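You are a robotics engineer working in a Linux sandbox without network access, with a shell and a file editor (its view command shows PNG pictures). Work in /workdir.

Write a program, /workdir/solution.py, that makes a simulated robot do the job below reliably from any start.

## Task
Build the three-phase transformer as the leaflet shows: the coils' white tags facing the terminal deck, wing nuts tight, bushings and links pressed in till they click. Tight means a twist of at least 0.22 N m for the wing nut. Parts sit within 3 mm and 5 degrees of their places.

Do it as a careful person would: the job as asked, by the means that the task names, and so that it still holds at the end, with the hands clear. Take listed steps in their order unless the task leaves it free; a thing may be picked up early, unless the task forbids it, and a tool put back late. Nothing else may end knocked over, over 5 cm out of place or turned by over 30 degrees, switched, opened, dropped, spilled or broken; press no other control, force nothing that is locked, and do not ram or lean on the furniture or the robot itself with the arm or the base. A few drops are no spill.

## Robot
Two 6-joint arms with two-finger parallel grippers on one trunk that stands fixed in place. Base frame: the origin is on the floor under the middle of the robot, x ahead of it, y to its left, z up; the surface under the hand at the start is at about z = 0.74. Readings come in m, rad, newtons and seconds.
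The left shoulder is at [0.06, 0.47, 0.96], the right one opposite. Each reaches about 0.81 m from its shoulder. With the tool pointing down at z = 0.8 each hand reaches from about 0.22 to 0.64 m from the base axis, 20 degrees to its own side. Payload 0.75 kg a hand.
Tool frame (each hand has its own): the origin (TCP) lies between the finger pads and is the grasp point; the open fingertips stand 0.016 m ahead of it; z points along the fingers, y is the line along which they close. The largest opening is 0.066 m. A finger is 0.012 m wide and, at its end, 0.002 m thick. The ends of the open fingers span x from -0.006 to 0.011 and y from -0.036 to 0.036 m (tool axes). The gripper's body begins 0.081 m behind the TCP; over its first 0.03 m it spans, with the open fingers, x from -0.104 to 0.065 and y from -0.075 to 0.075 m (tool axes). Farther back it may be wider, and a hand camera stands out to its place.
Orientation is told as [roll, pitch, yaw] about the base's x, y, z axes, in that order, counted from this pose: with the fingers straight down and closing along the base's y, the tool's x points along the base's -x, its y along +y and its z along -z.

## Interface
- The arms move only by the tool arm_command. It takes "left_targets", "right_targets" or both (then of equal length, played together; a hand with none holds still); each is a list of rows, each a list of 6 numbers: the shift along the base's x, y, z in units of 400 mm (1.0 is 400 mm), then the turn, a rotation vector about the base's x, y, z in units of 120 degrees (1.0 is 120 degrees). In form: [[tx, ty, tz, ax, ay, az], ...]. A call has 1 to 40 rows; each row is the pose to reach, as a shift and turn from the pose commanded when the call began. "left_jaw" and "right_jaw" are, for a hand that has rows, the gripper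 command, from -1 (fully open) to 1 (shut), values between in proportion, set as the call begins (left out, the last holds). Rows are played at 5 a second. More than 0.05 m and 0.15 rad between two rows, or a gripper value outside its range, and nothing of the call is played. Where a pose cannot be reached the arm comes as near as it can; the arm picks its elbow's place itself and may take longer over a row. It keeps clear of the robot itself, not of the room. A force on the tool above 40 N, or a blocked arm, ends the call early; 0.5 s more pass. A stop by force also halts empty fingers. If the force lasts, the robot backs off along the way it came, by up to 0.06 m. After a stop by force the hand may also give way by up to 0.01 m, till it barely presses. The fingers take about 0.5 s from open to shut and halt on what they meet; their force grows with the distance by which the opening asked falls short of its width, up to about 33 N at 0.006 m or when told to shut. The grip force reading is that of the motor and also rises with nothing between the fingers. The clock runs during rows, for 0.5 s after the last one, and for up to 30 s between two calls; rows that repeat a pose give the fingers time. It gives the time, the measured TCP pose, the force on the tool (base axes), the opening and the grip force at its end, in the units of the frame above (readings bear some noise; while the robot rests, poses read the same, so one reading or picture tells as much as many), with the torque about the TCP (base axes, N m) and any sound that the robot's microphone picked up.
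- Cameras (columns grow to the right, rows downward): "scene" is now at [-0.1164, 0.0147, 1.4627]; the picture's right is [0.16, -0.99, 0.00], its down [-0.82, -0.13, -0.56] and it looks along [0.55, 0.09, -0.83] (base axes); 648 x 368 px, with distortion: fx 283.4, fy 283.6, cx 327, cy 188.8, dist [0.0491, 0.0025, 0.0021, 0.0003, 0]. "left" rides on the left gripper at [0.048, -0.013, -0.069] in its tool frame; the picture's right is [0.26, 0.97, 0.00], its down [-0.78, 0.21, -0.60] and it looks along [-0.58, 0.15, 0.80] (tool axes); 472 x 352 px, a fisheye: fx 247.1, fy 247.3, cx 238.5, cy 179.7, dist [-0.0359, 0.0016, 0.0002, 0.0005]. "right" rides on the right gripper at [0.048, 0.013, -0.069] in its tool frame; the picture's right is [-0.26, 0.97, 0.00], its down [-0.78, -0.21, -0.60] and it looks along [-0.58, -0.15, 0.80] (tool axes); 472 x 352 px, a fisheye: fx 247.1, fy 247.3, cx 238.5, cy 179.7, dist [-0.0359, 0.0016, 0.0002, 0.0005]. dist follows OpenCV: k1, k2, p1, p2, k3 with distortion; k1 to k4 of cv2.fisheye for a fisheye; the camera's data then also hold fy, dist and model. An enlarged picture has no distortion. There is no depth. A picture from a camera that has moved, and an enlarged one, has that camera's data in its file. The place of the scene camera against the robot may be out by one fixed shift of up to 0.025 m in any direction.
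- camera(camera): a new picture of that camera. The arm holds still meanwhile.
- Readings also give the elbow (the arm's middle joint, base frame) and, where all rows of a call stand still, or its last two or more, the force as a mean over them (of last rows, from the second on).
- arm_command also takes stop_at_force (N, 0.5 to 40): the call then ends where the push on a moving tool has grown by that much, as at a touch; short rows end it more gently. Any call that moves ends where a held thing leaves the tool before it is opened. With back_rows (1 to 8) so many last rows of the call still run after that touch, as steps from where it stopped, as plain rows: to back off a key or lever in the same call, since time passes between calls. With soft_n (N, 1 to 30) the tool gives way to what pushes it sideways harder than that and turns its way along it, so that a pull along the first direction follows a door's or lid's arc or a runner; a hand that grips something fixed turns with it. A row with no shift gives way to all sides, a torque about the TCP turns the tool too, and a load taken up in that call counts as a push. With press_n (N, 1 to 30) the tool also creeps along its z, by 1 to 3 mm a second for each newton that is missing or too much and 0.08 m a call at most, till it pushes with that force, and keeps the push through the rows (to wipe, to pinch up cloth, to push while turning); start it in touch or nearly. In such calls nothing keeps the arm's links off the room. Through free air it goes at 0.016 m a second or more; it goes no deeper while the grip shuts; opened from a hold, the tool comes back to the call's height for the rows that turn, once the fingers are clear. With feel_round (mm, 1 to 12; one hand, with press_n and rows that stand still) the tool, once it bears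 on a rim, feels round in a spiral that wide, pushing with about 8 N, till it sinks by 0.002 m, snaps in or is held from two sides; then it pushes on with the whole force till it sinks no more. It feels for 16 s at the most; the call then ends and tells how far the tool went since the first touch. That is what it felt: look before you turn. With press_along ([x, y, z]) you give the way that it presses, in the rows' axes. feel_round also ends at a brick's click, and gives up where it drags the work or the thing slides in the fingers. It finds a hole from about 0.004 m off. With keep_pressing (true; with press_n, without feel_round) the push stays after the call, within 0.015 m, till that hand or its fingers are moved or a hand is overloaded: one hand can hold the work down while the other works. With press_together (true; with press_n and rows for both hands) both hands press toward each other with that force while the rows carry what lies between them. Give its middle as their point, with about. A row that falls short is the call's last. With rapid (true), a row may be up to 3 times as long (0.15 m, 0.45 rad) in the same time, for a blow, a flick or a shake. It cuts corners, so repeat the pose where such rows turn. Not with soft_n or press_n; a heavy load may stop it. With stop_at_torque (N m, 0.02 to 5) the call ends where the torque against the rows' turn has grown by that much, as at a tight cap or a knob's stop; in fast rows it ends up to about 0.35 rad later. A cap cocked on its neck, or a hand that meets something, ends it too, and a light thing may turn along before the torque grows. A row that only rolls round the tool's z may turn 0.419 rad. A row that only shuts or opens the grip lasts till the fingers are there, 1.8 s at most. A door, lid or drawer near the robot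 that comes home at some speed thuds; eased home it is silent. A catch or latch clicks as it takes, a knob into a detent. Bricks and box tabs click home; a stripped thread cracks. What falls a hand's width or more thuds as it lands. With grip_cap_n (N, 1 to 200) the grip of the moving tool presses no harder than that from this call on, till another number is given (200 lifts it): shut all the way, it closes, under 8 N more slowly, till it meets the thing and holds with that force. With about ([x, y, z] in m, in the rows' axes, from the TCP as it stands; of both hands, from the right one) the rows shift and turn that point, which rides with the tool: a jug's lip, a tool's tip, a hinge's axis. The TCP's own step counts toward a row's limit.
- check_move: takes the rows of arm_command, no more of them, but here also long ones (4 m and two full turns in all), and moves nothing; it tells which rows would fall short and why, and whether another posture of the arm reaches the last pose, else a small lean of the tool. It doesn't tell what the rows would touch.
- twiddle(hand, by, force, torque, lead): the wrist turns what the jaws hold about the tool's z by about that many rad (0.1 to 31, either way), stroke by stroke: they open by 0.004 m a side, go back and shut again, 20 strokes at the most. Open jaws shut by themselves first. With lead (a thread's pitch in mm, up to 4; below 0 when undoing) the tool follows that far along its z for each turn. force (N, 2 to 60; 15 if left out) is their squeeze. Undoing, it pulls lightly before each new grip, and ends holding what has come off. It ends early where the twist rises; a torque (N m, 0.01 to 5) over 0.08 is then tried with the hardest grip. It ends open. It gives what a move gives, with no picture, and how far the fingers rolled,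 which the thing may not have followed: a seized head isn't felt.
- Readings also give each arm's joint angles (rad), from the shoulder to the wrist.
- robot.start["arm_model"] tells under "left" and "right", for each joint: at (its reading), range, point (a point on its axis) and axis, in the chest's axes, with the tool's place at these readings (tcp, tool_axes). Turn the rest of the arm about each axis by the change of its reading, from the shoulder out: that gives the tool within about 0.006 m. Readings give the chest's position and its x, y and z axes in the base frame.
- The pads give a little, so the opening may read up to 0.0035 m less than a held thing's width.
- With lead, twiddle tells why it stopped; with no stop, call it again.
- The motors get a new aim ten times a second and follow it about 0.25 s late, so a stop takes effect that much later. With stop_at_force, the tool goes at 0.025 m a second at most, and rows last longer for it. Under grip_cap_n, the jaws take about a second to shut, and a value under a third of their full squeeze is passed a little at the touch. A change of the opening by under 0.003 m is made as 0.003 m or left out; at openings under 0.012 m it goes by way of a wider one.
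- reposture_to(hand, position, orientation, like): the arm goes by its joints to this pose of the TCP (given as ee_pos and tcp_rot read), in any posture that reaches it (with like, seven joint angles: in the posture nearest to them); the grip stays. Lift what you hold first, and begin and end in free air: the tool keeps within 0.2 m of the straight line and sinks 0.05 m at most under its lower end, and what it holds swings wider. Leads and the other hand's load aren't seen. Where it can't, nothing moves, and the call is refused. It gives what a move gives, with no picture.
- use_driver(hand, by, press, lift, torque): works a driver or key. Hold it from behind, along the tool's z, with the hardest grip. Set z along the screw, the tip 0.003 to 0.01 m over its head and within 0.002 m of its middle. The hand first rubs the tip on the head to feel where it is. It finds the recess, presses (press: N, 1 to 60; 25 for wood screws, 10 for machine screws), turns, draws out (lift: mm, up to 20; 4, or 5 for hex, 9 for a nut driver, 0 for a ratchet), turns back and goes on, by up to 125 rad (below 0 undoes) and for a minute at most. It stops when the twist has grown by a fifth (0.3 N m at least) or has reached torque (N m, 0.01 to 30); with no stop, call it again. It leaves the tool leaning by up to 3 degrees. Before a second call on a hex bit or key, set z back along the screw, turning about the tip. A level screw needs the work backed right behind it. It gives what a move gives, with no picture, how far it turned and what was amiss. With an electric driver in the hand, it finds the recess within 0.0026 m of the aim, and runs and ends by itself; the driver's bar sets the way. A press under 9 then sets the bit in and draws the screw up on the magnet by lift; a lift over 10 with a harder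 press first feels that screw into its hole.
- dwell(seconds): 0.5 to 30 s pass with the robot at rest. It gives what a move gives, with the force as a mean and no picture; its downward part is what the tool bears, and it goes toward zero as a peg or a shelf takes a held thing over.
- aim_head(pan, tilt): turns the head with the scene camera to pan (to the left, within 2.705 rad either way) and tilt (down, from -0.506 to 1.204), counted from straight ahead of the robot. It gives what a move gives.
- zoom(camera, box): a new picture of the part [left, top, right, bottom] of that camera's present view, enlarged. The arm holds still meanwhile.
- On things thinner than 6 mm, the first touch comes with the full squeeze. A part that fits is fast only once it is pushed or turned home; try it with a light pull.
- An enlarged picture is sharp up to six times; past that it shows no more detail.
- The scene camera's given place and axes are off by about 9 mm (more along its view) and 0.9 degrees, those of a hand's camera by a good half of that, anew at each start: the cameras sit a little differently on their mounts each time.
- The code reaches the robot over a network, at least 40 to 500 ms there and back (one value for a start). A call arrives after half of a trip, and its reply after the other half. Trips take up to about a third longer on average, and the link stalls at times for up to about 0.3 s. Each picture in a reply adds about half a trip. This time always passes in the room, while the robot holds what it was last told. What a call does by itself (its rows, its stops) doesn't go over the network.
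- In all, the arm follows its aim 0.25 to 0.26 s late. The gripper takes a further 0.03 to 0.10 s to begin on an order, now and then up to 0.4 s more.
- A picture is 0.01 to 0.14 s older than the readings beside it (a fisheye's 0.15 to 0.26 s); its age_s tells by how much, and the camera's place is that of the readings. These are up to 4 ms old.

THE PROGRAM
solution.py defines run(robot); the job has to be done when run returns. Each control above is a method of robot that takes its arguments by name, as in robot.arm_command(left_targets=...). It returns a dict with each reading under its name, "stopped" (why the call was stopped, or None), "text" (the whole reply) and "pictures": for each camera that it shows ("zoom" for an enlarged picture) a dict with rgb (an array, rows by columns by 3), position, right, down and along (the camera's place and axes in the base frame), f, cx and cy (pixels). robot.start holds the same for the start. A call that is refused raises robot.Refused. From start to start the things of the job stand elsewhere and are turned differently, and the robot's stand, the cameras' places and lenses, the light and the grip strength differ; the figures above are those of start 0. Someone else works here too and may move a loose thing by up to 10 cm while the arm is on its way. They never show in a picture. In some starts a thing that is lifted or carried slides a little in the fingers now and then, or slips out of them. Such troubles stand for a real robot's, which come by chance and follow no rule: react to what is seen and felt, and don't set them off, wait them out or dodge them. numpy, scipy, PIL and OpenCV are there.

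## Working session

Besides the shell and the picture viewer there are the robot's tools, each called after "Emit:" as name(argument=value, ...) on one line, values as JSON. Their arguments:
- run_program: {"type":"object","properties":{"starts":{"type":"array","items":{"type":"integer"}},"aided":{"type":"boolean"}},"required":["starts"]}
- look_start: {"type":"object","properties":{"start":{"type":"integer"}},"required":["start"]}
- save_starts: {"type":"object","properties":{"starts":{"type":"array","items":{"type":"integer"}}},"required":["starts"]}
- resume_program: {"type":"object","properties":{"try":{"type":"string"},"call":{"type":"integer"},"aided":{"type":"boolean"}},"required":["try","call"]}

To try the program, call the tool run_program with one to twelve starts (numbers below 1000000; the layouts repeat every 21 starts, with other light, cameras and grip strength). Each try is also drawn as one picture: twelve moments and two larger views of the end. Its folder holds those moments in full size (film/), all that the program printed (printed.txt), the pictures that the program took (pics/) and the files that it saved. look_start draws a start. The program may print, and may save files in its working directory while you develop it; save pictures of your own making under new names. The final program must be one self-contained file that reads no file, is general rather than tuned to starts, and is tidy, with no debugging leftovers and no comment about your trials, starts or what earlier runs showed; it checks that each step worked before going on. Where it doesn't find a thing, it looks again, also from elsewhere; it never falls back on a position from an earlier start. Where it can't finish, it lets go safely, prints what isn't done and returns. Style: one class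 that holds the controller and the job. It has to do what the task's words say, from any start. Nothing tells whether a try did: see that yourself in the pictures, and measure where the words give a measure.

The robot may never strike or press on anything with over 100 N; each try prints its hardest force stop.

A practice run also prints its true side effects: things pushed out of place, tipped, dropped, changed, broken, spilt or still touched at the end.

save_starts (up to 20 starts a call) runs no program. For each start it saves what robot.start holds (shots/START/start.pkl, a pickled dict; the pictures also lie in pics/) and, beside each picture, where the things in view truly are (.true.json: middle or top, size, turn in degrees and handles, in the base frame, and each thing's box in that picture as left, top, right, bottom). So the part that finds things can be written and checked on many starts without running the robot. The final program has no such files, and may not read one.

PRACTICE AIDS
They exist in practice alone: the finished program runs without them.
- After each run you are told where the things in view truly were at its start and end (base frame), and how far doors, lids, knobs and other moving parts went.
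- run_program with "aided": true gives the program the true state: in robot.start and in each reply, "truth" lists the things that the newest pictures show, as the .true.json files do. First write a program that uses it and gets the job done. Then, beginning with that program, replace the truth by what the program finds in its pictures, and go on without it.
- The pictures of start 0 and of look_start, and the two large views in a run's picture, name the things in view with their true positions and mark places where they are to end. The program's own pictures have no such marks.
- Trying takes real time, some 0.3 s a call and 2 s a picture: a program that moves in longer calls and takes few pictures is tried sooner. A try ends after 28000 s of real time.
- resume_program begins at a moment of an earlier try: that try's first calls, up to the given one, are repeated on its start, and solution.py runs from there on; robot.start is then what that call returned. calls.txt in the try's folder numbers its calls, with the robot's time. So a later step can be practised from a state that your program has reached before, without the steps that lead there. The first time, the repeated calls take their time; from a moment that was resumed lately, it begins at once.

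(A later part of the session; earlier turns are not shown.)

```bash
cd /workdir && cat src/finding.py src/control.py
```

```text
# ---------------------------------------------------------------- finding things on the table

CELL = 0.002
MAP_X, MAP_Y = np.arange(0.16, 0.9, CELL), np.arange(-0.76, 0.76, CELL)


def resting(kind, up, place, yaw):
    """The pose of a part that lies on the table with its direction up on top and its middle over the place."""
    body = SHAPES[kind]
    tipped = spin(0, np.arccos(up[2])) if abs(up[2]) > 0.99 else turn(unit(np.cross(up, Z)) * np.arccos(up[2]))
    rotation = spin(2, yaw) @ tipped
    return pose((*(place[:2] - (rotation @ body.middle)[:2]), TABLE - (body.corners @ up).min()), rotation)


def middle_of(part):
    return apply(part.where, SHAPES[part.kind].middle)


def covered(view, others):
    """A mask of what these things cover in the view."""
    mask = np.zeros(view.rgb.shape[:2], np.float32)
    for body, where, _ in others:
        for solid in body.solids:
            pixels, depth = project(view, apply(where, solid))
            if depth.min() > 0.01:
                cv2.fillConvexPoly(mask, cv2.convexHull(pixels.round().astype(np.int32)), 1.0)
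    return cv2.dilate(mask, np.ones((5, 5)))


def table_map(views, height, others):
    """The views' colours, seen from above at that height over the table, and which view shows each cell (or -1)."""
    cells = np.stack(np.meshgrid(MAP_X, MAP_Y, [TABLE + height], indexing="ij"), -1)[:, :, 0]
    colours, source, best = np.zeros(cells.shape, np.float32), np.full(cells.shape[:2], -1), np.zeros(cells.shape[:2])
    for i, view in enumerate(views):
        pixels, depth = project(view, cells)
        inside = np.minimum(pixels, view.size - 1 - pixels).min(-1) * depth / view.f * (depth > 0.03)
        better = (inside > best) & (sample(covered(view, others), pixels) == 0)
        colours[better], source[better] = sample(smoothed(view, 0.7), pixels)[better], i
        best[better] = inside[better]
    return colours, source


def bare_table(colours, source):
    return likeness(tint(colours), PAINTS.index("table")) * (source >= 0)


def table_top(views):
    """A mask of the map's cells that belong to the table."""
    bare = cv2.blur(bare_table(*table_map(views, 0.0, ())), (5, 5)) > 0.4
    _, labels = cv2.connectedComponents(cv2.erode(bare.astype(np.uint8), np.ones((5, 5))))
    middle = np.bincount(labels[(labels > 0) & (np.abs(MAP_Y) < 0.4)], minlength=2)
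    cells = np.argwhere(np.isin(labels, np.nonzero(middle > 0.1 * middle.max())[0]))
    return cv2.fillConvexPoly(np.zeros(bare.shape, np.uint8), cv2.convexHull(cells[:, ::-1].astype(np.int32)), 1)


def blots(views, kind, top, others):
    """Places on the table's top where the views show much of the kind's paint, each with the view that shows it."""
    body, paint = SHAPES[kind], KIT[kind].paint
    colours, source = table_map(views, np.ptp(body.corners @ KIT[kind].ups[0]) * 0.6, others)
    alike, bare, light = likeness(tint(colours), paint) * (source >= 0) * top, bare_table(colours, source), colours.max(-1)
    shade = light / (cv2.blur(bare * light, (61, 61)) / (cv2.blur(bare, (61, 61)) + 1e-4) + 1e-4)
    alike *= {"white": np.clip((shade - 0.8) * 3, 0, 1), "grey": np.clip((1.1 - shade) * 5, 0, 1)}.get(PAINTS[paint], 1)
    spread = np.sort(np.ptp(body.corners, axis=0))[1] / CELL
    near, wide = (cv2.GaussianBlur(alike, (0, 0), share * spread) for share in (0.35, 1.2))
    strength = near - 0.7 * wide
    rows, columns = np.nonzero((strength >= cv2.dilate(strength, np.ones((15, 15)))) & (strength > 0.04))
    source = cv2.dilate(source.astype(np.int16), np.ones((21, 21))) * (source < 0) + source * (source >= 0)
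    return [(np.array([MAP_X[rows[i]], MAP_Y[columns[i]]]), views[source[rows[i], columns[i]]])
            for i in np.argsort(-strength[rows, columns])]


def tag_turn(view, body, where, others):
    """The turn about a coil's axis that brings its tag to where the view shows white, and how clearly it does."""
    angles = np.arange(180) * np.pi / 90
    profile = np.array([(r, 0, 56.3) for r in (24, 25.5, 27)] + [(29.4, 0, z) for z in (50, 45, 40, 18, 14)]) * MM
    points, normals = (np.einsum("aij,pj->api", where[:3, :3] @ spin(2, angles), rows).reshape(-1, 3)
                       for rows in (profile, np.array([Z] * 3 + [X] * 5)))
    points += where[:3, 3]
    pixels, facing = project(view, points)[0], (unit(view.where[:3, 3] - points) * normals).sum(1)
    seen = ((pixels > 1) & (pixels < view.size - 2)).all(1) & (facing > 0.15)
    for blocker, place, grow in [(body, where, -0.0012)] + list(others):
        seen &= ~hidden(view.where[:3, 3], points, blocker, place, grow)
    colours = sample(smoothed(view, 0.7), pixels.reshape(180, -1, 2))
    white, seen = likeness(tint(colours), PAINTS.index("white")), seen.reshape(180, -1) * 1.0

    def around(values, half):
        return sum(np.roll(values, shift, 0) for shift in range(-half, half + 1))

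    on, count = around(white * seen, 7), around(seen, 7)
    beside, rest = around(white * seen, 16) - on, around(seen, 16) - count
    gain = ((on - count * beside / np.maximum(rest, 1)) * (rest > 3)).sum(1) / np.sqrt(15 * count.sum(1) + 200)
    return wrap(angles[np.argmax(gain)]), gain.max()


def fit_part(view, kind, start, expected, prior, others, reaches):
    """Fit a part to a view; a turned part is not let spin, except that a coil follows its tag."""
    body, axis = SHAPES[kind], np.r_[0, 0, 0, expected[:3, 2]]
    firm = prior + np.outer(axis, axis) * 1e5 * (kind in TURNED)
    fit = refine([view], body, start, expected, firm, others, reaches)
    if kind in COILS:
        angle, fit.tag = tag_turn(view, body, fit.where, others)
        if fit.tag > 0.3:
            spun = pose(rotation=spin(2, angle))
            other = refine([view], body, fit.where @ spun, expected @ spun, prior + np.outer(axis, axis) * 1e3, others,
                           reaches[-4:])
            other.tag = fit.tag
            fit = other if other.score > fit.score - 0.04 else fit
    fit.kind = kind
    return fit


def match(view, kind, place, ups, others, radius):
    """The best fit to the view of a part of this kind that lies within radius of the place."""
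    body, eye, tries = SHAPES[kind], view.where[:3, 3], []
    for up in ups:
        copies = 1 if abs(up[2]) < 0.99 else 24 if kind in TURNED else 2
        for yaw in np.arange(0, 2 * np.pi / copies - 0.01, np.pi / 12 if body.reach < 0.055 else np.pi / 24):
            where = resting(kind, up, place, yaw)
            slid, strength = slide(view, body, where, radius, others)
            ray, middle = apply(slid, body.middle) - eye, apply(where, body.middle)
            tries.append((strength, pose(eye + ray * (middle - eye)[2] / ray[2] - middle) @ where))
    fits = []
    for _, where in sorted(tries, key=lambda entry: -entry[0])[:4]:
        fit = fit_part(view, kind, where, where, belief((15, 15, 3), (2, 2, 20)), others, (7, 5, 4, 3, 3))
        whole = len(outline(view, body, fit.where).index)
        fit.merit = fit.support / (0.7 * fit.count + 0.3 * whole + 5)
        fits.append(fit)
    return max(fits, key=lambda fit: fit.merit)


def overlap(kind, where, things):
    """How deep a part at this pose would lie within these things."""
    points = apply(where, SHAPES[kind].corners * 0.9 + SHAPES[kind].middle * 0.1)
    return -clearance(points, np.zeros(len(points)), things, 0.001)


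def seek(views, kind, count, top, others, ups):
    """Up to count parts of this kind that the views show beside the other things."""
    fits, radius = [], max(0.012, 0.5 * SHAPES[kind].reach)
    for place, view in blots(views, kind, top, others)[:count + 5]:
        fits.append(match(view, kind, place, ups, others, radius))
        if fits[-1].merit > 0.3 and radius > 0.02:
            fits.append(match(view, kind, middle_of(fits[-1]), ups, others, 0.012))
    found = []
    for fit in sorted(fits, key=lambda fit: -fit.merit):
        taken = list(others) + [(SHAPES[kind], part.where) for part in found]
        apart = all(np.linalg.norm(middle_of(fit) - middle_of(part)) > 0.015 for part in found)
        if fit.merit > 0.42 and len(found) < count and apart and overlap(kind, fit.where, taken) < 0.004:
            found.append(fit)
    return found


class TransformerBuilder:
    """Drives the two arms and builds the transformer."""

    def __init__(self, robot):
        self.robot = robot
        self.lenses = robot.start["pictures"]
        self.gains = {}
        self.scene_fix = pose()
        self.base = None
        self.fixtures = [PLATFORM]
        self.parts = []
        self.top = self.free = None
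        self.sightings = []
        self.random = np.random.default_rng(0)
        self.arms = [SimpleNamespace(hand=hand, offsets=np.zeros(6), held=None, grip=None, mount=None, lens=None)
                     for hand in SIDE]
        self.take_readings(robot.start)
        for arm in self.arms:
            arm.command = arm.motors - droop(arm.hand, arm.motors)[0]
            arm.lean = np.zeros(6)

    # ------------------------------------------------------------ readings

    def call(self, name, **arguments):
        reply = getattr(self.robot, name)(**arguments)
        if "left_ee_pos" in reply:
            self.take_readings(reply)
        return reply

    def take_readings(self, reply):
        for arm in self.arms:
            hand = arm.hand
            arm.motors = np.delete(reply[hand + "_joint angles"], 2)
            rotation = Rotation.from_euler("xyz", reply[hand + "_tcp_rot"]).as_matrix() @ DOWN
            self.fit_motors(arm, pose(reply[hand + "_ee_pos"], rotation), 0.0006)
            arm.opening = reply[hand + "_width"]
            arm.force, arm.torque = np.array(reply[hand + "_ft_force"]), np.array(reply[hand + "_torque"])

    @staticmethod
    def fit_motors(arm, reported, spread):
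        """Refine the joint angles, known to within spread, by a reported tool pose."""
        now, rates = chain(arm.hand, arm.motors)[0], jacobian(arm.hand, arm.motors)
        weighted = rates.T @ belief(0.12, 0.03)
        arm.motors = arm.motors + np.linalg.solve(weighted @ rates + np.eye(6) / spread ** 2,
                                                  weighted @ offset(reported, now, now[:3, 3]))

    @staticmethod
    def joints(arm):
        return arm.motors + arm.offsets

    def tool(self, arm):
        return chain(arm.hand, self.joints(arm))[0]

    # ------------------------------------------------------------ moving

    def follow(self, arm, path, efforts=None, touching=False, rest=1, **options):
        """Drive the joints through these angles, allowing for droop and friction; efforts are extra joint torques.

        Returns the reason for an early stop, or None, and the robot's words.
        """
        hand, before, commands = arm.hand, self.joints(arm), []
        load = WEIGHTS.get(arm.held.kind, 0.0) if arm.held else 0.0
        first = before
        for i, q in enumerate(path):
            bent, play = droop(hand, q, load)
            arm.lean = np.where(np.abs(q - before) > 3e-4, np.sign(q - before), arm.lean)
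            pushed = 0 if efforts is None else efforts[i] / STIFFNESS
            aim, last = q - arm.offsets - bent + arm.lean * play + pushed, commands[-1] if commands else arm.command
            commands += joint_steps(hand, last, aim, 0.048, 0.14)
            before = q
        commands += commands[-1:] * rest
        words = ""
        for i in range(0, len(commands), 40):
            origin = chain(hand, arm.command)[0]
            rows = [offset(chain(hand, c)[0], origin, origin[:3, 3]) / ROW_UNITS for c in commands[i:i + 40]]
            reply = self.call("arm_command", **{hand + "_targets": np.array(rows).tolist()}, **options)
            arm.command, words = commands[i:i + 40][-1], words + reply["text"]
            if reply["stopped"]:
                arm.command, arm.lean = arm.motors - droop(hand, self.joints(arm), load)[0], np.zeros(6)
                return reply["stopped"], words
        if not touching and efforts is None:
            bent, play = droop(hand, self.joints(arm), load)
            driven = np.abs(self.joints(arm) - first) > 0.003
            arm.command = np.where(driven & (arm.lean != 0), arm.motors - bent + arm.lean * play, arm.command)
        return None, words

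    def line(self, arm, goal, stride=0.012, start=None):
        """Joint angles along the straight way to a pose; None where it leaves the arm's reach."""
        start = self.tool(arm) if start is None else start
        span = offset(goal, start, start[:3, 3])
        count = int(max(np.linalg.norm(span[:3]) / stride, np.linalg.norm(span[3:]) / 0.1)) + 1
        tools = np.array([between(start, goal, (i + 1) / count) for i in range(count)])
        return list(solve_arm(arm.hand, tools)) if np.isfinite(awkwardness(arm.hand, tools, 0.12)).all() else None

    def glide(self, arm, goal, stride=0.012, **options):
        """Move straight to a pose; True if nothing stopped the arm."""
        path = self.line(arm, goal, stride)
        return path is not None and self.follow(arm, path, **options)[0] is None

    def set_jaws(self, arm, opening, **options):
        jaw = float(np.clip(1 - opening / 0.033, -1, 1))
        return self.call("arm_command", **{arm.hand + "_targets": [[0.0] * 6] * 2, arm.hand + "_jaw": jaw}, **options)

    # ------------------------------------------------------------ finding a way

    def things(self, without=None):
        """Every shape that stands in the room, with its pose."""
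        held = [arm.held for arm in self.arms]
        parts = [p for p in self.parts if p is not without and not any(p is h for h in held)]
        return self.fixtures + [(BASE, self.base)] + [(SHAPES[p.kind], p.where) for p in parts]

    @staticmethod
    def room(arm, q, opening, things, limit, load=None):
        """How clear the gripper, the forearm and a load's points stay of these things, and of the table."""
        points, margins = gripper_skin(arm.hand, int(np.ceil(opening / MM / 2)) * 2)
        if load is not None:
            points, margins = np.vstack([points, load]), np.r_[margins, np.full(len(load), 0.002)]
        tool, joints, _ = chain(arm.hand, q)
        points = apply(tool, points)
        above = (points[:, 2] - TABLE - margins).min()
        if above < -0.01:
            return above, above
        forearm = clearance(np.linspace(joints[2], joints[3], 12), np.full(12, 0.035), things, limit)
        return clearance(points, margins, things, forearm), above

    def route(self, arm, goal, room=0.012):
        """Joint angles to a posture, keeping that room from things except near both ends; None if none is found."""
        hand, start, things = arm.hand, self.joints(arm), self.things()
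        load = apply(arm.grip, skin_of(arm.held.kind)) if arm.held else None

        def room_at(q):
            return min(self.room(arm, q, arm.opening, things, room, load))

        ends = [(chain(hand, q)[0][:3, 3], room_at(q)) for q in (start, goal)]

        def free(first, last):
            for q in joint_steps(hand, first, last, 0.014, 0.08):
                place = chain(hand, q)[0][:3, 3]
                wanted = min(gap - 0.001 + 0.1 * np.linalg.norm(place - end) for end, gap in ends)
                if room_at(q) < min(wanted, 0.9 * room):
                    return False
            return True

        def raised(q, lift, fold, jitter=0.0):
            step = np.array([0, -lift - 0.5 * fold, fold, 0, 0, 0]) + jitter * self.random.normal(size=6)
            return np.clip(q + step, np.maximum(LOW + 0.1, [-4, -4, 0.45, -4, 0.2, -4]), HIGH - 0.1)

        ways = [(0, 0, 0), (0.1, 0, 0), (0.2, 0, 0), (0.33, 0, 0), (0.15, 0.3, 0), (0.3, 0.3, 0), (0.45, 0.1, 0)]
        ways += [(self.random.uniform(0.05, 0.5), self.random.uniform(-0.2, 0.5), 0.08) for _ in range(25)]
        exits, entries = [], []
        for way in ways:
            out, into = (raised(q, *way) if way[0] else q for q in (start, goal))
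            new_exits = [out] if free(start, out) else []
            new_entries = [into] if free(into, goal) else []
            pairs = list(product(new_exits, entries)) + list(product(exits + new_exits, new_entries))
            exits, entries = exits + new_exits, entries + new_entries
            for out, into in pairs[-6:]:
                if free(out, into):
                    legs = [(start, out), (out, into), (into, goal)]
                    return [q for a, b in legs if a is not b for q in joint_steps(hand, a, b) + [b]]
        return None

    def travel(self, arm, goal, room=0.012):
        """Go to a posture through free air; True on arrival."""
        path = self.route(arm, goal, room)
        return path is not None and self.follow(arm, path, rest=0)[0] is None

    def park(self, arm):
        goal = solve_arm(arm.hand, pose((0.22, -SIDE[arm.hand] * 0.55, 1.12), DOWN))
        if np.abs(goal - self.joints(arm)).max() < 0.15:
            return True
        if self.base is None:
            return self.follow(arm, joint_steps(arm.hand, self.joints(arm), goal))[0] is None
        return self.travel(arm, goal)

    # ------------------------------------------------------------ looking

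    def scene_view(self, points):
        """An enlarged picture of these points from the head."""
        lens = self.lenses["scene"]
        box = frame_box(lens, self.scene_fix @ camera_pose(lens), points)
        picture = self.call("zoom", camera="scene", box=box.tolist())["pictures"]["zoom"]
        if "scene" not in self.gains:
            self.gains["scene"] = table_gains(picture["rgb"])
        return make_view(picture, self.scene_fix @ camera_pose(picture), self.gains["scene"])

    def hand_view(self, arm, points):
        """An enlarged picture of these points from the hand."""
        box = frame_box(self.lenses[arm.hand], self.tool(arm) @ arm.lens, points)
        picture = self.call("zoom", camera=arm.hand, box=box.tolist())["pictures"]["zoom"]
        self.fit_motors(arm, camera_pose(picture) @ inverse(arm.mount), 0.02)
        return make_view(picture, self.tool(arm) @ arm.lens, self.gains[arm.hand])

    def blockers(self, without=None):
        """What may hide an outline: the parts, the fingers and what they hold."""
        found = [(body, where, 0.001) for body, where in self.things(without)[len(self.fixtures):]]
        for arm in self.arms:
            found.append((fingers_shape(round(arm.opening / MM)), self.tool(arm), 0.001))
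            if arm.held and arm.held is not without:
                found.append((SHAPES[arm.held.kind], self.tool(arm) @ arm.grip, 0.002))
        return [entry for entry in found if entry[0] is not without]

    # ------------------------------------------------------------ calibration

    def calibrate_lens(self, arm):
        """Find where the hand's camera truly sits, by the fingers in its picture."""
        self.follow(arm, [self.joints(arm)], rest=0)
        self.set_jaws(arm, 0.04)
        picture = self.call("zoom", camera=arm.hand, box=[118, 70, 358, 290])["pictures"]["zoom"]
        before = chain(arm.hand, arm.motors)[0]
        self.call("dwell", seconds=0.5)
        arm.mount = inverse(between(before, chain(arm.hand, arm.motors)[0], 0.5)) @ camera_pose(picture)
        self.gains[arm.hand] = table_gains(self.lenses[arm.hand]["rgb"])
        view, fingers = make_view(picture, arm.mount, self.gains[arm.hand]), shape(*finger_pieces(arm.opening))
        found = refine([view], fingers, slide(view, fingers, pose(), 0.012)[0], pose(), belief(5, 0.5), (),
                       (14, 10, 6, 4, 3, 3))
        arm.lens = inverse(found.where) @ arm.mount
        return found.score

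    def sight_base(self, arm, radius):
        """Look at the base from the hand and keep the sighting for the calibration."""
        view = self.hand_view(arm, apply(self.base, BASE.corners * 1.15))
        others, where = self.blockers(BASE), self.base
        for reach in (radius, radius / 4):
            where = slide(view, BASE, where, reach, others)[0]
        found = refine([view], BASE, where, where, belief(20, 4), others, (12, 10, 8, 6, 4, 3, 3))
        if found.score > 0.55 and found.support > 120:
            self.sightings.append((arm, arm.motors, inverse(found.where) @ self.tool(arm)))
            self.fit_offsets()
        return found

    def fit_offsets(self):
        """Fit the joints' zero errors and the base's place to all sightings."""
        guess = self.base

        def placed(x):
            return pose((*(guess[:2, 3] + x[:2]), TABLE), spin(2, x[2] + turn_of(guess)[2]))

        def misses(x):
            offsets, rows = dict(zip(SIDE, x[3:].reshape(2, 6))), []
            for arm, motors, tool_in_base in self.sightings:
                tool = chain(arm.hand, motors + offsets[arm.hand])[0]
                rows.append(offset(placed(x) @ tool_in_base, tool, tool[:3, 3]) / ([0.0006] * 3 + [0.003] * 3))
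            return np.r_[np.ravel(rows), x / np.r_[0.03, 0.03, 0.1, np.tile([0.01, 0.02, 0.02, 0.06, 0.06, 0.1], 2)]]

        start = np.r_[np.zeros(3), self.arms[0].offsets, self.arms[1].offsets]
        best = least_squares(misses, start, loss="soft_l1", f_scale=2.0, x_scale=0.01).x
        self.base = placed(best)
        for arm, offsets in zip(self.arms, best[3:].reshape(2, 6)):
            arm.offsets = offsets

    def outlooks(self, arm, count):
        """Postures, as unlike as may be, from which the hand's camera sees the base."""
        side, things, found = SIDE[arm.hand], self.things(), []
        for _ in range(1500):
            heading, tilt, roll, distance = self.random.uniform((-0.5, -0.1, -0.5, 0.18), (1.7, 1.1, 0.5, 0.3))
            rotation = spin(2, side * heading) @ spin(1, -tilt) @ spin(0, roll) @ DOWN
            sight = rotation @ arm.lens[:3, :3] @ unit(np.r_[self.random.uniform((-0.35, -0.4), (0.35, 0.0)), 1])
            tool = pose(apply(self.base, (-0.04, 0, 0.05)) - distance * sight - rotation @ arm.lens[:3, 3], rotation)
            q = solve_arm(arm.hand, tool)
            if awkwardness(arm.hand, tool) < 1.0 and min(self.room(arm, q, WIDEST, things, 0.04)) > 0.035:
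                found.append(q)
        found = np.array(found)
        chosen = [found[np.argmin(np.linalg.norm(found - found.mean(0), axis=1))]]
        while len(chosen) < count:
            chosen.append(found[np.argmax(np.linalg.norm(found[:, None] - np.array(chosen), axis=2).min(1))])
        return chosen[:1] + sorted(chosen[1:], key=lambda q: q[3])

    def calibrate_arm(self, arm):
        """Look at the base with the wrist in many postures."""
        self.set_jaws(arm, WIDEST)
        for q in self.outlooks(arm, 8):
            if self.travel(arm, q, 0.035):
                self.sight_base(arm, 0.012 if self.sighted(arm) > 1 else 0.035)
        return self.sighted(arm) >= 4

    def sighted(self, arm):
        return sum(entry[0] is arm for entry in self.sightings)
```

```bash
cd /workdir && cat src/survey.py src/handling.py tools/dev.py exp/e2.py exp/e3.py
```

```text
    # ------------------------------------------------------------ surveying the table

    def find_base(self):
        """Look for the base from the head, in several directions if need be."""
        for pan in (0.0, 0.25, -0.25):
            self.call("aim_head", pan=pan, tilt=0.9)
            self.lenses = dict(self.lenses, scene=self.call("camera", camera="scene")["pictures"]["scene"])
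            view = self.scene_view(np.array(list(product((0.36, 0.8), pan + np.array([-0.38, 0.38]), (TABLE, 0.85)))))
            eye, fits = view.where[:3, 3], []
            tries = [slide(view, BASE, pose((x, pan + y, TABLE)), 0.035)
                     for x, y in product(np.arange(0.44, 0.75, 0.06), np.arange(-0.27, 0.28, 0.06))]
            for where, _ in sorted(tries, key=lambda entry: -entry[1])[:5]:
                where = pose(eye + (where[:3, 3] - eye) * (TABLE - eye[2]) / (where[2, 3] - eye[2]))
                fits.append(refine([view], BASE, where, where, belief((30, 30, 1), (0.5, 0.5, 15)), (), (6, 5, 4, 3, 3)))
            best = max(fits, key=lambda fit: fit.support)
            if best.score > 0.55 and best.support > 150:
                self.base = pose((*best.where[:2, 3], TABLE), spin(2, turn_of(best.where)[2]))
                return True
        return False

    def calibrate(self):
        """Learn where the base stands and how far the arms' and the cameras' readings are out."""
        if not (all(self.park(arm) for arm in self.arms) and self.find_base()):
            return False
        self.fixtures = [PLATFORM, (LEAFLET, self.base), (CLUTTER, pose())]
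        for arm in self.arms:
            if not any(self.calibrate_lens(arm) > 0.6 for _ in range(3)):
                return False
        for arm in self.arms:
            if not (any(self.calibrate_arm(arm) for _ in range(3)) and self.park(arm)):
                return False
        self.fixtures = [PLATFORM, (LEAFLET, self.base)]
        view, where = self.scene_view(apply(self.base, BASE.corners * 1.4)), self.base
        for radius in (0.05, 0.012):
            where = slide(view, BASE, where, radius)[0]
        found = refine([view], BASE, where, where, belief(20, 0.9), (), (10, 8, 6, 4, 3, 3))
        self.scene_fix = self.base @ inverse(found.where)
        return found.score > 0.5

    def loose(self, kind=None):
        held = [arm.held for arm in self.arms]
        return [p for p in self.parts if p.seat is None and kind in (None, p.kind) and not any(p is h for h in held)]

    def missing(self, kind):
        return KIT[kind].count - sum(part.kind == kind for part in self.parts)

    def gather(self, views):
        """Add the parts that these views show and that are not known yet."""
        for usual in (True, False):
            for kind in KIT:
                if self.missing(kind):
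                    ups = KIT[kind].ups[:1] if usual else KIT[kind].ups
                    others = self.blockers() + [(*fixture, 0.0) for fixture in self.fixtures]
                    self.parts += [SimpleNamespace(kind=kind, where=fit.where, seat=None)
                                   for fit in seek(views, kind, self.missing(kind), self.top, others, ups)]

    def survey(self):
        """Look over the whole table from the head and bring the list of loose parts up to date."""
        for arm in self.arms:
            self.park(arm)
        views = [self.scene_view(np.array(list(product(xs, (y - 0.22, y + 0.22), (TABLE, TABLE + 0.06)))))
                 for xs in ((0.18, 0.52), (0.46, 0.82)) for y in (-0.51, -0.17, 0.17, 0.51)]
        if self.top is None:
            self.top = table_top(views)
        for part in self.loose():
            body, others, middle = SHAPES[part.kind], self.blockers(part), middle_of(part)
            view = max(views, key=lambda v: (v.size / 2 - np.abs(project(v, middle)[0] - v.size / 2)).min())
            found = refine([view], body, part.where, part.where, belief(3, 3), others, (6, 4, 3, 3))
            if found.score < 0.45 and found.count > 0.4 * len(outline(view, body, part.where).index):
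                self.parts = [p for p in self.parts if p is not part]
        self.gather(views)
    # ------------------------------------------------------------ planning

    def station(self, part, where, rise=LIFT, copies=None, extra=0.0):
        """What every grip of each arm costs with the part at this pose and raised by so much; reach alone, as yet."""
        tools = where @ (KIT[part.kind].copies if copies is None else copies)[:, None] @ grips_of(part.kind).tools
        costs = np.array([awkwardness(hand, tools) + awkwardness(hand, pose(rise * Z) @ tools) for hand in SIDE]) / 2
        costs = np.where(tools[..., 2, 2] < -0.2, costs + extra, np.inf)
        return SimpleNamespace(where=where, rise=rise, tools=tools, costs=costs, least=costs.min(1), checked=set())

    def crowding(self, arm, part, tool, width, rise):
        """The cost of how near the hand comes to things as it closes in, lets go or lifts there."""
        things, least = self.things(part), 0.007
        stops = [(tool @ pose(-back * Z), min(width + 0.008, WIDEST)) for back in (0, 0.02, STAND_OFF)]
        stops += [(pose(height * Z) @ tool, width) for height in np.linspace(0, rise, int(rise / 0.025) + 2)[1:]]
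        for stop, opening in stops:
            least, above = self.room(arm, solve_arm(arm.hand, stop), opening, things, least)
            if least < 0 or above < -0.0005 or np.isinf(awkwardness(arm.hand, stop, 0.05)):
                return np.inf
        return 2.5 * (1 - least / 0.007) ** 2

    def cheapest(self, part, ways):
        """The first leg of the cheapest of these chains of stations: its cost, arm, both tool poses, width and end."""
        grips = grips_of(part.kind)
        while True:
            legs = [[a.least + b.least + grips.costs for a, b in zip(way, way[1:])] for way in ways]
            totals = [sum(leg.min() + RELAY_COST for leg in way) for way in legs]
            ways = [way for way, total in zip(ways, totals) if total < np.inf]
            if not ways:
                return None
            legs = [leg for leg, total in zip(legs, totals) if total < np.inf]
            best = int(np.argmin([total for total in totals if total < np.inf]))
            chosen, settled = [], True
            for i, leg in enumerate(legs[best]):
                side, grip = np.unravel_index(np.argmin(leg), leg.shape)
                for place in ways[best][i:i + 2]:
                    copy = np.argmin(place.costs[side, :, grip])
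                    chosen.append((self.arms[side], place.tools[copy, grip], grips.widths[grip]))
                    if (side, copy, grip) not in place.checked:
                        place.checked.add((side, copy, grip))
                        place.costs[side, copy, grip] += self.crowding(chosen[-1][0], part, *chosen[-1][1:], place.rise)
                        place.least[side, grip], settled = place.costs[side, :, grip].min(), False
            if settled:
                return SimpleNamespace(cost=min(totals), part=part, arm=chosen[0][0], take=chosen[0][1],
                                       put=chosen[1][1], width=chosen[0][2], end=ways[best][1].where,
                                       direct=len(ways[best]) == 2)

    def free_spots(self, part, count):
        """Places within easy reach, far from other things and from each other."""
        cells = np.array(list(product(np.arange(0.3, 0.53, 0.02), np.arange(-0.44, 0.45, 0.02))))
        inside = cv2.distanceTransform(self.top, cv2.DIST_L2, 3) * CELL
        edge = inside[np.searchsorted(MAP_X, cells[:, 0]), np.searchsorted(MAP_Y, cells[:, 1])]
        points = np.vstack([apply(where, skin(body.solids, 0.03) if body is BASE else body.corners)[:, :2]
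                            for body, where in self.things(part)[len(self.fixtures):]])
        space = np.minimum(np.linalg.norm(cells[:, None] - points, axis=2).min(1), np.minimum(edge, 0.1))
        space -= SHAPES[part.kind].reach
        spots = []
        while len(spots) < count and space.max() > 0.008:
            spots.append(cells[np.argmax(space - 0.03 * np.abs(cells - (0.4, 0)).sum(1) * (space > 0.008))])
            space[np.linalg.norm(cells - spots[-1], axis=1) < 0.1] = 0
        return spots

    def plan(self, part, place):
        """How to bring the part to its seat or, by way of the table, nearer to it; None if there is no way."""
        start = self.station(part, part.where)
        goals = [self.station(part, pose(gap * Z) @ self.base @ place.where, place.rise + HOVER - gap, place.copies,
                              60 * gap) for gap in place.slides]
        direct = self.cheapest(part, [(start, goal) for goal in goals])
        if direct and direct.cost < 2 * RELAY_COST:
            return direct
        lies = [up for up in KIT[part.kind].ups if up @ part.where[2, :3] > 0.9 or up[2] > 0.9]
        relays = [self.station(part, resting(part.kind, up, spot, yaw))
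                  for spot in self.free_spots(part, 6) for up in lies
                  for yaw in np.arange(0, 2 * np.pi / (len(KIT[part.kind].copies) if up[2] > 0.9 else 1) - 0.01, np.pi / 6)]
        return self.cheapest(part, [(start, goal) for goal in goals] + list(product([start], relays, goals)))

    # ------------------------------------------------------------ picking up

    def sight_part(self, arm, part, radius):
        """Fit a part on the table to a picture from the hand."""
        body, others = SHAPES[part.kind], self.blockers(part)
        view = self.hand_view(arm, middle_of(part) + (body.reach * 0.7 + radius) * CUBE)
        where = slide(view, body, part.where, radius, others)[0]
        return fit_part(view, part.kind, where, part.where, belief((8, 8, 2), (2, 2, 15)), others, (16, 12, 8, 6, 4, 3))

    def sight_load(self, arm):
        """Find how the held part sits in the fingers; False if the picture doesn't show it there."""
        body = SHAPES[arm.held.kind]
        view = self.hand_view(arm, apply(self.tool(arm) @ arm.grip, body.middle + (body.corners - body.middle) * 1.3))
        tool, others = self.tool(arm), [(fingers_shape(round(arm.opening / MM)), self.tool(arm), 0.0007)]
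        expected, prior = tool @ arm.grip, belief((4, 1, 4), (2, 10, 2), tool[:3, :3])
        starts = [expected, slide(view, body, expected, 0.008, others)[0]]
        found = max((fit_part(view, arm.held.kind, start, expected, prior, others, (20, 14, 10, 7, 5, 4, 3))
                     for start in starts), key=lambda fit: fit.score)
        if found.score > 0.4:
            arm.grip = inverse(tool) @ found.where
        return found.score > 0.4

    def pick(self, move):
        """Take a part as planned; True once it is lifted and seen in the fingers."""
        arm, part = move.arm, move.part
        planned = part.where
        spare = self.room(arm, solve_arm(arm.hand, move.take), move.width + 0.008, self.things(part), 0.008)[0]
        self.set_jaws(arm, min(move.width + 0.008 + spare, WIDEST))
        if not self.travel(arm, solve_arm(arm.hand, move.take @ pose(-STAND_OFF * Z))):
            return False
        for radius, back in ((0.015, 0.02), (0.004, 0.0)):
            found = self.sight_part(arm, part, radius)
            if found.score < 0.4:
                return False
            part.where = found.where
            change = offset(part.where, planned, middle_of(part))
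            if np.linalg.norm(change[:3]) > 0.012 or abs(change[5]) > 0.2:
                return False
            goal = nudged(move.take, change * [1, 1, 1, 0, 0, 1], apply(planned, SHAPES[part.kind].middle))
            if not self.glide(arm, goal @ pose(-back * Z), 0.008):
                return False
        grip = inverse(self.tool(arm)) @ part.where
        grip[1, 3] -= apply(grip, SHAPES[part.kind].middle)[1]
        self.set_jaws(arm, 0.0)
        if not -0.0045 < arm.opening - move.width < 0.003:
            return False
        arm.held, arm.grip = part, grip
        return self.glide(arm, pose(LIFT * Z) @ self.tool(arm), 0.008) and self.sight_load(arm)

    # ------------------------------------------------------------ setting down

    @staticmethod
    def upright_goal(arm, where, tool, copies):
        """The tool pose near the given one that brings the held part to this pose, or to one that looks the same."""
        twist = (inverse(where) @ tool @ arm.grip)[:2, :2]
        yaw, step = np.arctan2(twist[1, 0] - twist[0, 1], np.trace(twist)), 2 * np.pi / len(copies)
        yaw = yaw if len(copies) > 2 else np.round(yaw / step) * step
        return where @ pose(rotation=spin(2, yaw)) @ inverse(arm.grip)

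    def sight_seat(self, arm, place):
        """The base's pose as the hand's camera sees it round this seat."""
        middle = apply(self.base @ place.where, (0, 0, place.mouth / 2 - 0.015))
        view = self.hand_view(arm, middle + 0.38 * np.linalg.norm(middle - (self.tool(arm) @ arm.lens)[:3, 3]) * CUBE)
        found = refine([view], BASE, self.base, self.base, belief(1.5, 0.5), self.blockers(BASE), (12, 9, 6, 4, 3, 3))
        return found.where if found.score > 0.4 and found.support > 25 else self.base

    def let_go(self, arm, width):
        """Open the fingers and draw back along them."""
        part, tool = arm.held, self.tool(arm)
        part.where = tool @ arm.grip
        spare = self.room(arm, self.joints(arm), width + 0.008, self.things(part), 0.008)[0]
        self.set_jaws(arm, min(width + 0.008 + max(spare, 0), WIDEST))
        arm.held = None
        return self.glide(arm, tool @ pose(-STAND_OFF * Z), 0.008)

    def set_down(self, move):
        """Put the held part on the table where the plan wants it."""
        arm = move.arm
        goal = self.upright_goal(arm, move.end, move.put, KIT[move.part.kind].copies)
        return (self.travel(arm, solve_arm(arm.hand, pose(LIFT * Z) @ goal)) and self.glide(arm, pose(0.006 * Z) @ goal)
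                and self.glide(arm, pose(-0.001 * Z) @ goal, 0.003, touching=True) and self.let_go(arm, move.width))

    def lower(self, arm, goal, heights, **options):
        """Go down to these heights over the goal in turn; False where the tool stays behind."""
        for height in heights:
            if not self.glide(arm, pose(height * Z) @ goal, 0.005, **options):
                return False
            if self.tool(arm)[2, 3] - goal[2, 3] > height + 0.004:
                return False
        return True

    def push(self, arm, forces, point):
        """Bear straight down at this point with these forces in turn; returns what the robot tells."""
        q = self.joints(arm)
        effort = -jacobian(arm.hand, q, point)[2]
        return self.follow(arm, [q] * len(forces), [force * effort for force in forces], touching=True, rest=2)[1]

    def thread(self, move, place, depth):
        """Get the held part that deep into the mouth of its seat; returns the tool's pose with the part fully home."""
        arm, home = move.arm, self.base @ place.where
        put = pose(home[:3, 3] - move.end[:3, 3]) @ move.put
        goal = self.upright_goal(arm, home, put, place.copies)
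        if not self.travel(arm, solve_arm(arm.hand, pose((place.rise + HOVER) * Z) @ goal)):
            return None
        for attempt in range(9):
            if not (self.glide(arm, pose((place.mouth + 0.007) * Z) @ goal, 0.006) and self.sight_load(arm)):
                return None
            goal = self.upright_goal(arm, self.sight_seat(arm, place) @ place.where, put, place.copies)
            aside = pose(spin(2, 2.4 * attempt) @ X * 0.0007 * np.sqrt(max(attempt - 1, 0)))
            for _ in range(3):
                self.glide(arm, pose((place.mouth + 0.003) * Z) @ aside @ goal, 0.005)
                if np.linalg.norm((aside @ goal - self.tool(arm))[:2, 3]) < 0.0009:
                    break
            self.glide(arm, pose((place.mouth - depth - 0.002) * Z) @ aside @ goal, 0.003, touching=True)
            if self.tool(arm)[2, 3] - goal[2, 3] > place.mouth - depth:
                self.push(arm, (2, 4, 6), apply(self.tool(arm) @ arm.grip, (0, 0, 0)))
            if self.tool(arm)[2, 3] - goal[2, 3] < place.mouth - depth:
                return goal
        return None

    def slip_on(self, move, place):
        """Lower a ring, a coil or the yoke onto the limbs as far as the hand can go, and let it go."""
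        goal = self.thread(move, place, 0.005)
        if goal is None:
            return False
        self.lower(move.arm, goal, [(move.end - self.base @ place.where)[2, 3] + 0.001], touching=True)
        return self.let_go(move.arm, move.width)


# ================================================================ DEV ONLY
import pickle, time, os
np.set_printoptions(suppress=True, linewidth=200, precision=2)


_refine = refine


def refine(views, body, *a, **k):
    r = _refine(views, body, *a, **k)
    for v in views:
        if hasattr(v, 'fits') and len(v.fits) < 12:
            v.fits.append(([n for n, b in SHAPES.items() if b is body] + ['base' if body is BASE else 'x'])[0:1] + [r.where, r.score, r.support])
    return r


class Dev(TransformerBuilder):
    def __init__(s, robot):
        s.out = open('say.txt', 'w'); s.n = 0; s.log = []; s.views = []; s.last = robot.start; s.t0 = time.time()
        super().__init__(robot)

    def call(s, name, **k):
        r = super().call(name, **k); s.n += 1
        if 'left_ee_pos' in r: s.last = r
        if 'truth' in r: s.truth = r['truth']
        extra = [l for l in r['text'].split('\n') if not l.startswith(('left', 'right', 'time', 'chest', 'head')) and name not in ('zoom', 'camera')]
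        if extra or r.get('stopped'): s.say('   robot:', name, extra, r.get('stopped') or '')
        s.log.append(dict(n=s.n, name=name, args=k, motors=[a.motors for a in s.arms], reply={a: b for a, b in r.items() if a not in ('pictures', 'text', 'truth')}))
        return r

    def say(s, *a): print(f"[{s.n} v{len(s.views) - 1} {s.last['time']:.0f}s]", *a, flush=True, file=s.out)

    def glide(s, arm, goal, *a, **k):
        ok = super().glide(arm, goal, *a, **k); m = offset(s.tool(arm), goal, goal[:3, 3]) * 1000
        s.say('     glide', ok, 'err', m[:3].round(1), m[3:].round(), 'F', arm.force.round(), 'w', round(arm.opening * 1000, 1)); return ok

    def travel(s, *a, **k):
        ok = super().travel(*a, **k)
        if not ok: s.say('  travel failed')
        return ok

    def sight_part(s, arm, part, *a):
        r = super().sight_part(arm, part, *a); m = offset(r.where, part.where, middle_of(part))
        s.say('   part', part.kind, f'{r.score:.2f}/{r.count}', (m[:3] * 1000).round(1), np.degrees(m[3:]).round(1)); return r

    def sight_load(s, arm, *a):
        g = arm.grip; ok = super().sight_load(arm, *a); m = offset(arm.grip, g, apply(g, SHAPES[arm.held.kind].middle))
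        s.say('   load', ok, [float(round(f[2], 2)) for f in s.views[-1]['fits']], (m[:3] * 1000).round(1), np.degrees(m[3:]).round(1)); return ok

    def sight_seat(s, arm, place):
        b = super().sight_seat(arm, place); f = s.views[-1]['fits'][-1]; m = offset(f[1], s.base, apply(s.base @ place.where, (0, 0, place.mouth)))
        s.say('   seat', f'{f[2]:.2f}/{f[3]:.0f}', (m[:3] * 1000).round(1), np.degrees(m[3:]).round(1)); return b

    def push(s, arm, forces, *a, **k):
        t = s.tool(arm); w = super().push(arm, forces, *a, **k); m = offset(s.tool(arm), t, t[:3, 3]) * 1000
        s.say('     push', forces, 'moved', m[:3].round(1), m[3:].round(), 'F', arm.force.round()); return w

    def peek(s, point, r=0.06): return s.scene_view(np.asarray(point) + r * CUBE)

    def keep(s, view, camera):
        s.views.append(dict(n=s.n, camera=camera, rgb=cv2.imencode('.png', (np.clip(view.rgb, 0, 1) * 255).astype(np.uint8))[1], where=view.where, f=view.f, centre=view.centre,
                            base=s.base, tools=[s.tool(a) for a in s.arms], openings=[a.opening for a in s.arms], held=[(a.held.kind, a.grip) if a.held else None for a in s.arms],
                            parts=[dict(vars(p)) for p in s.parts]))
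        view.fits = s.views[-1]['fits'] = []
        return view

    def scene_view(s, *a, **k): return s.keep(super().scene_view(*a, **k), 'scene')

    def hand_view(s, arm, *a, **k): return s.keep(super().hand_view(arm, *a, **k), arm.hand)

    def checkpoint(s, label=''):
        state = {k: v for k, v in vars(s).items() if k not in ('robot', 'log', 'views', 'last', 'out', 'n')}
        pickle.dump(state, open(f'ckpt_{s.n}.pkl', 'wb')); s.say('checkpoint', label)

    def restore(s, path):
        vars(s).update(pickle.load(open('/workdir/runs/' + path, 'rb'))); s.t0 = time.time()
        if 'left_ee_pos' in s.robot.start: s.take_readings(s.robot.start)

    def finish(s):
        pickle.dump(s.log, open('log.pkl', 'wb')); pickle.dump(s.views, open('views.pkl', 'wb')); s.say('real', round(time.time() - s.t0))


def run(robot):
    job = Dev(robot)
    try:
        experiment(job)
    finally:
        job.finish()


def desc(T): return f'h{np.degrees(np.arctan2(T[1,2],T[0,2])):.0f}t{np.degrees(np.arccos(-T[2,2])):.0f}'+('F' if T[2,0]>0 else '')
def desc(T): return f'h{np.degrees(np.arctan2(T[1,2],T[0,2])):.0f}t{np.degrees(np.arccos(-T[2,2])):.0f}'+('F' if T[2,0]>0 else '')
def experiment(s):
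    s.say('calibrated',s.calibrate(),[s.sighted(a) for a in s.arms],[np.degrees(a.offsets) for a in s.arms],s.base[:3,3]*1000,np.degrees(turn_of(s.base)))
    E=np.array([offset(s.base@t,chain(a.hand,m+a.offsets)[0],chain(a.hand,m+a.offsets)[0][:3,3]) for a,m,t in s.sightings])*1000; s.say('resid',E.std(0),np.abs(E).max(0))
    s.survey(); s.say('parts',len(s.parts)); s.checkpoint('surveyed')
    for place in seats_in_order()[:2]:
        for attempt in range(4):
            m=min([m for m in (s.plan(p,place) for p in s.loose(place.kind)) if m],key=lambda m:m.cost); a=m.arm
            s.say('MOVE',place.kind,a.hand,'direct' if m.direct else 'relay',f'{m.cost:.1f}',middle_of(m.part),desc(m.take),desc(m.put),m.end[:3,3])
            s.park([b for b in s.arms if b is not a][0])
            if not s.pick(m): s.say('pick failed'); return
            if not m.direct: s.say('set down',s.set_down(m)); continue
            goal=s.line_up(m,place); gap=(m.end-s.base@place.where)[2,3]; s.peek(s.tool(a)[:3,3])
            ok=s.lower(a,goal,place.mouth+np.array([0.005,0.002,-0.004,-0.012])) and s.lower(a,goal,[gap],touching=True); s.say('lowered',ok); s.peek(s.tool(a)[:3,3])
            s.let_go(a,m.width); m.part.where=s.base@place.where; m.part.seat=place; s.peek(m.part.where[:3,3]); break
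    s.checkpoint('two rings')
def fetch(s,place):
    for attempt in range(5):
        t0=time.time(); ms=[m for m in (s.plan(p,place) for p in s.loose(place.kind)) if m]
        if not ms: s.say('no plan',place.kind); return None
        m=min(ms,key=lambda m:m.cost); a=m.arm
        s.say('MOVE',place.kind,a.hand,'direct' if m.direct else 'relay',f'{m.cost:.1f}',middle_of(m.part),desc(m.take),desc(m.put),m.end[:3,3],f'plan {time.time()-t0:.0f}s')
        s.park([b for b in s.arms if b is not a][0])
        if not s.pick(m):
            s.say('pick failed')
            if a.held: return None
            s.set_jaws(a,min(m.width+0.012,WIDEST)); s.glide(a,s.tool(a)@pose(-0.03*Z)); s.survey(); continue
        if m.direct: return m
        s.say('set down',s.set_down(m))

def experiment(s):
    if s.robot.start['time']>1: s.restore('010_start5/ckpt_119.pkl')
    for place in seats_in_order()[2:10]:
        m=fetch(s,place)
        if m is None: return
        ok=s.slip_on(m,place); s.say('slipped on',ok)
        if not ok: return
        m.part.where=s.base@place.where; m.part.seat=place; s.peek(m.part.where[:3,3]+[0,0,.03],.08); s.checkpoint(place.kind)
```

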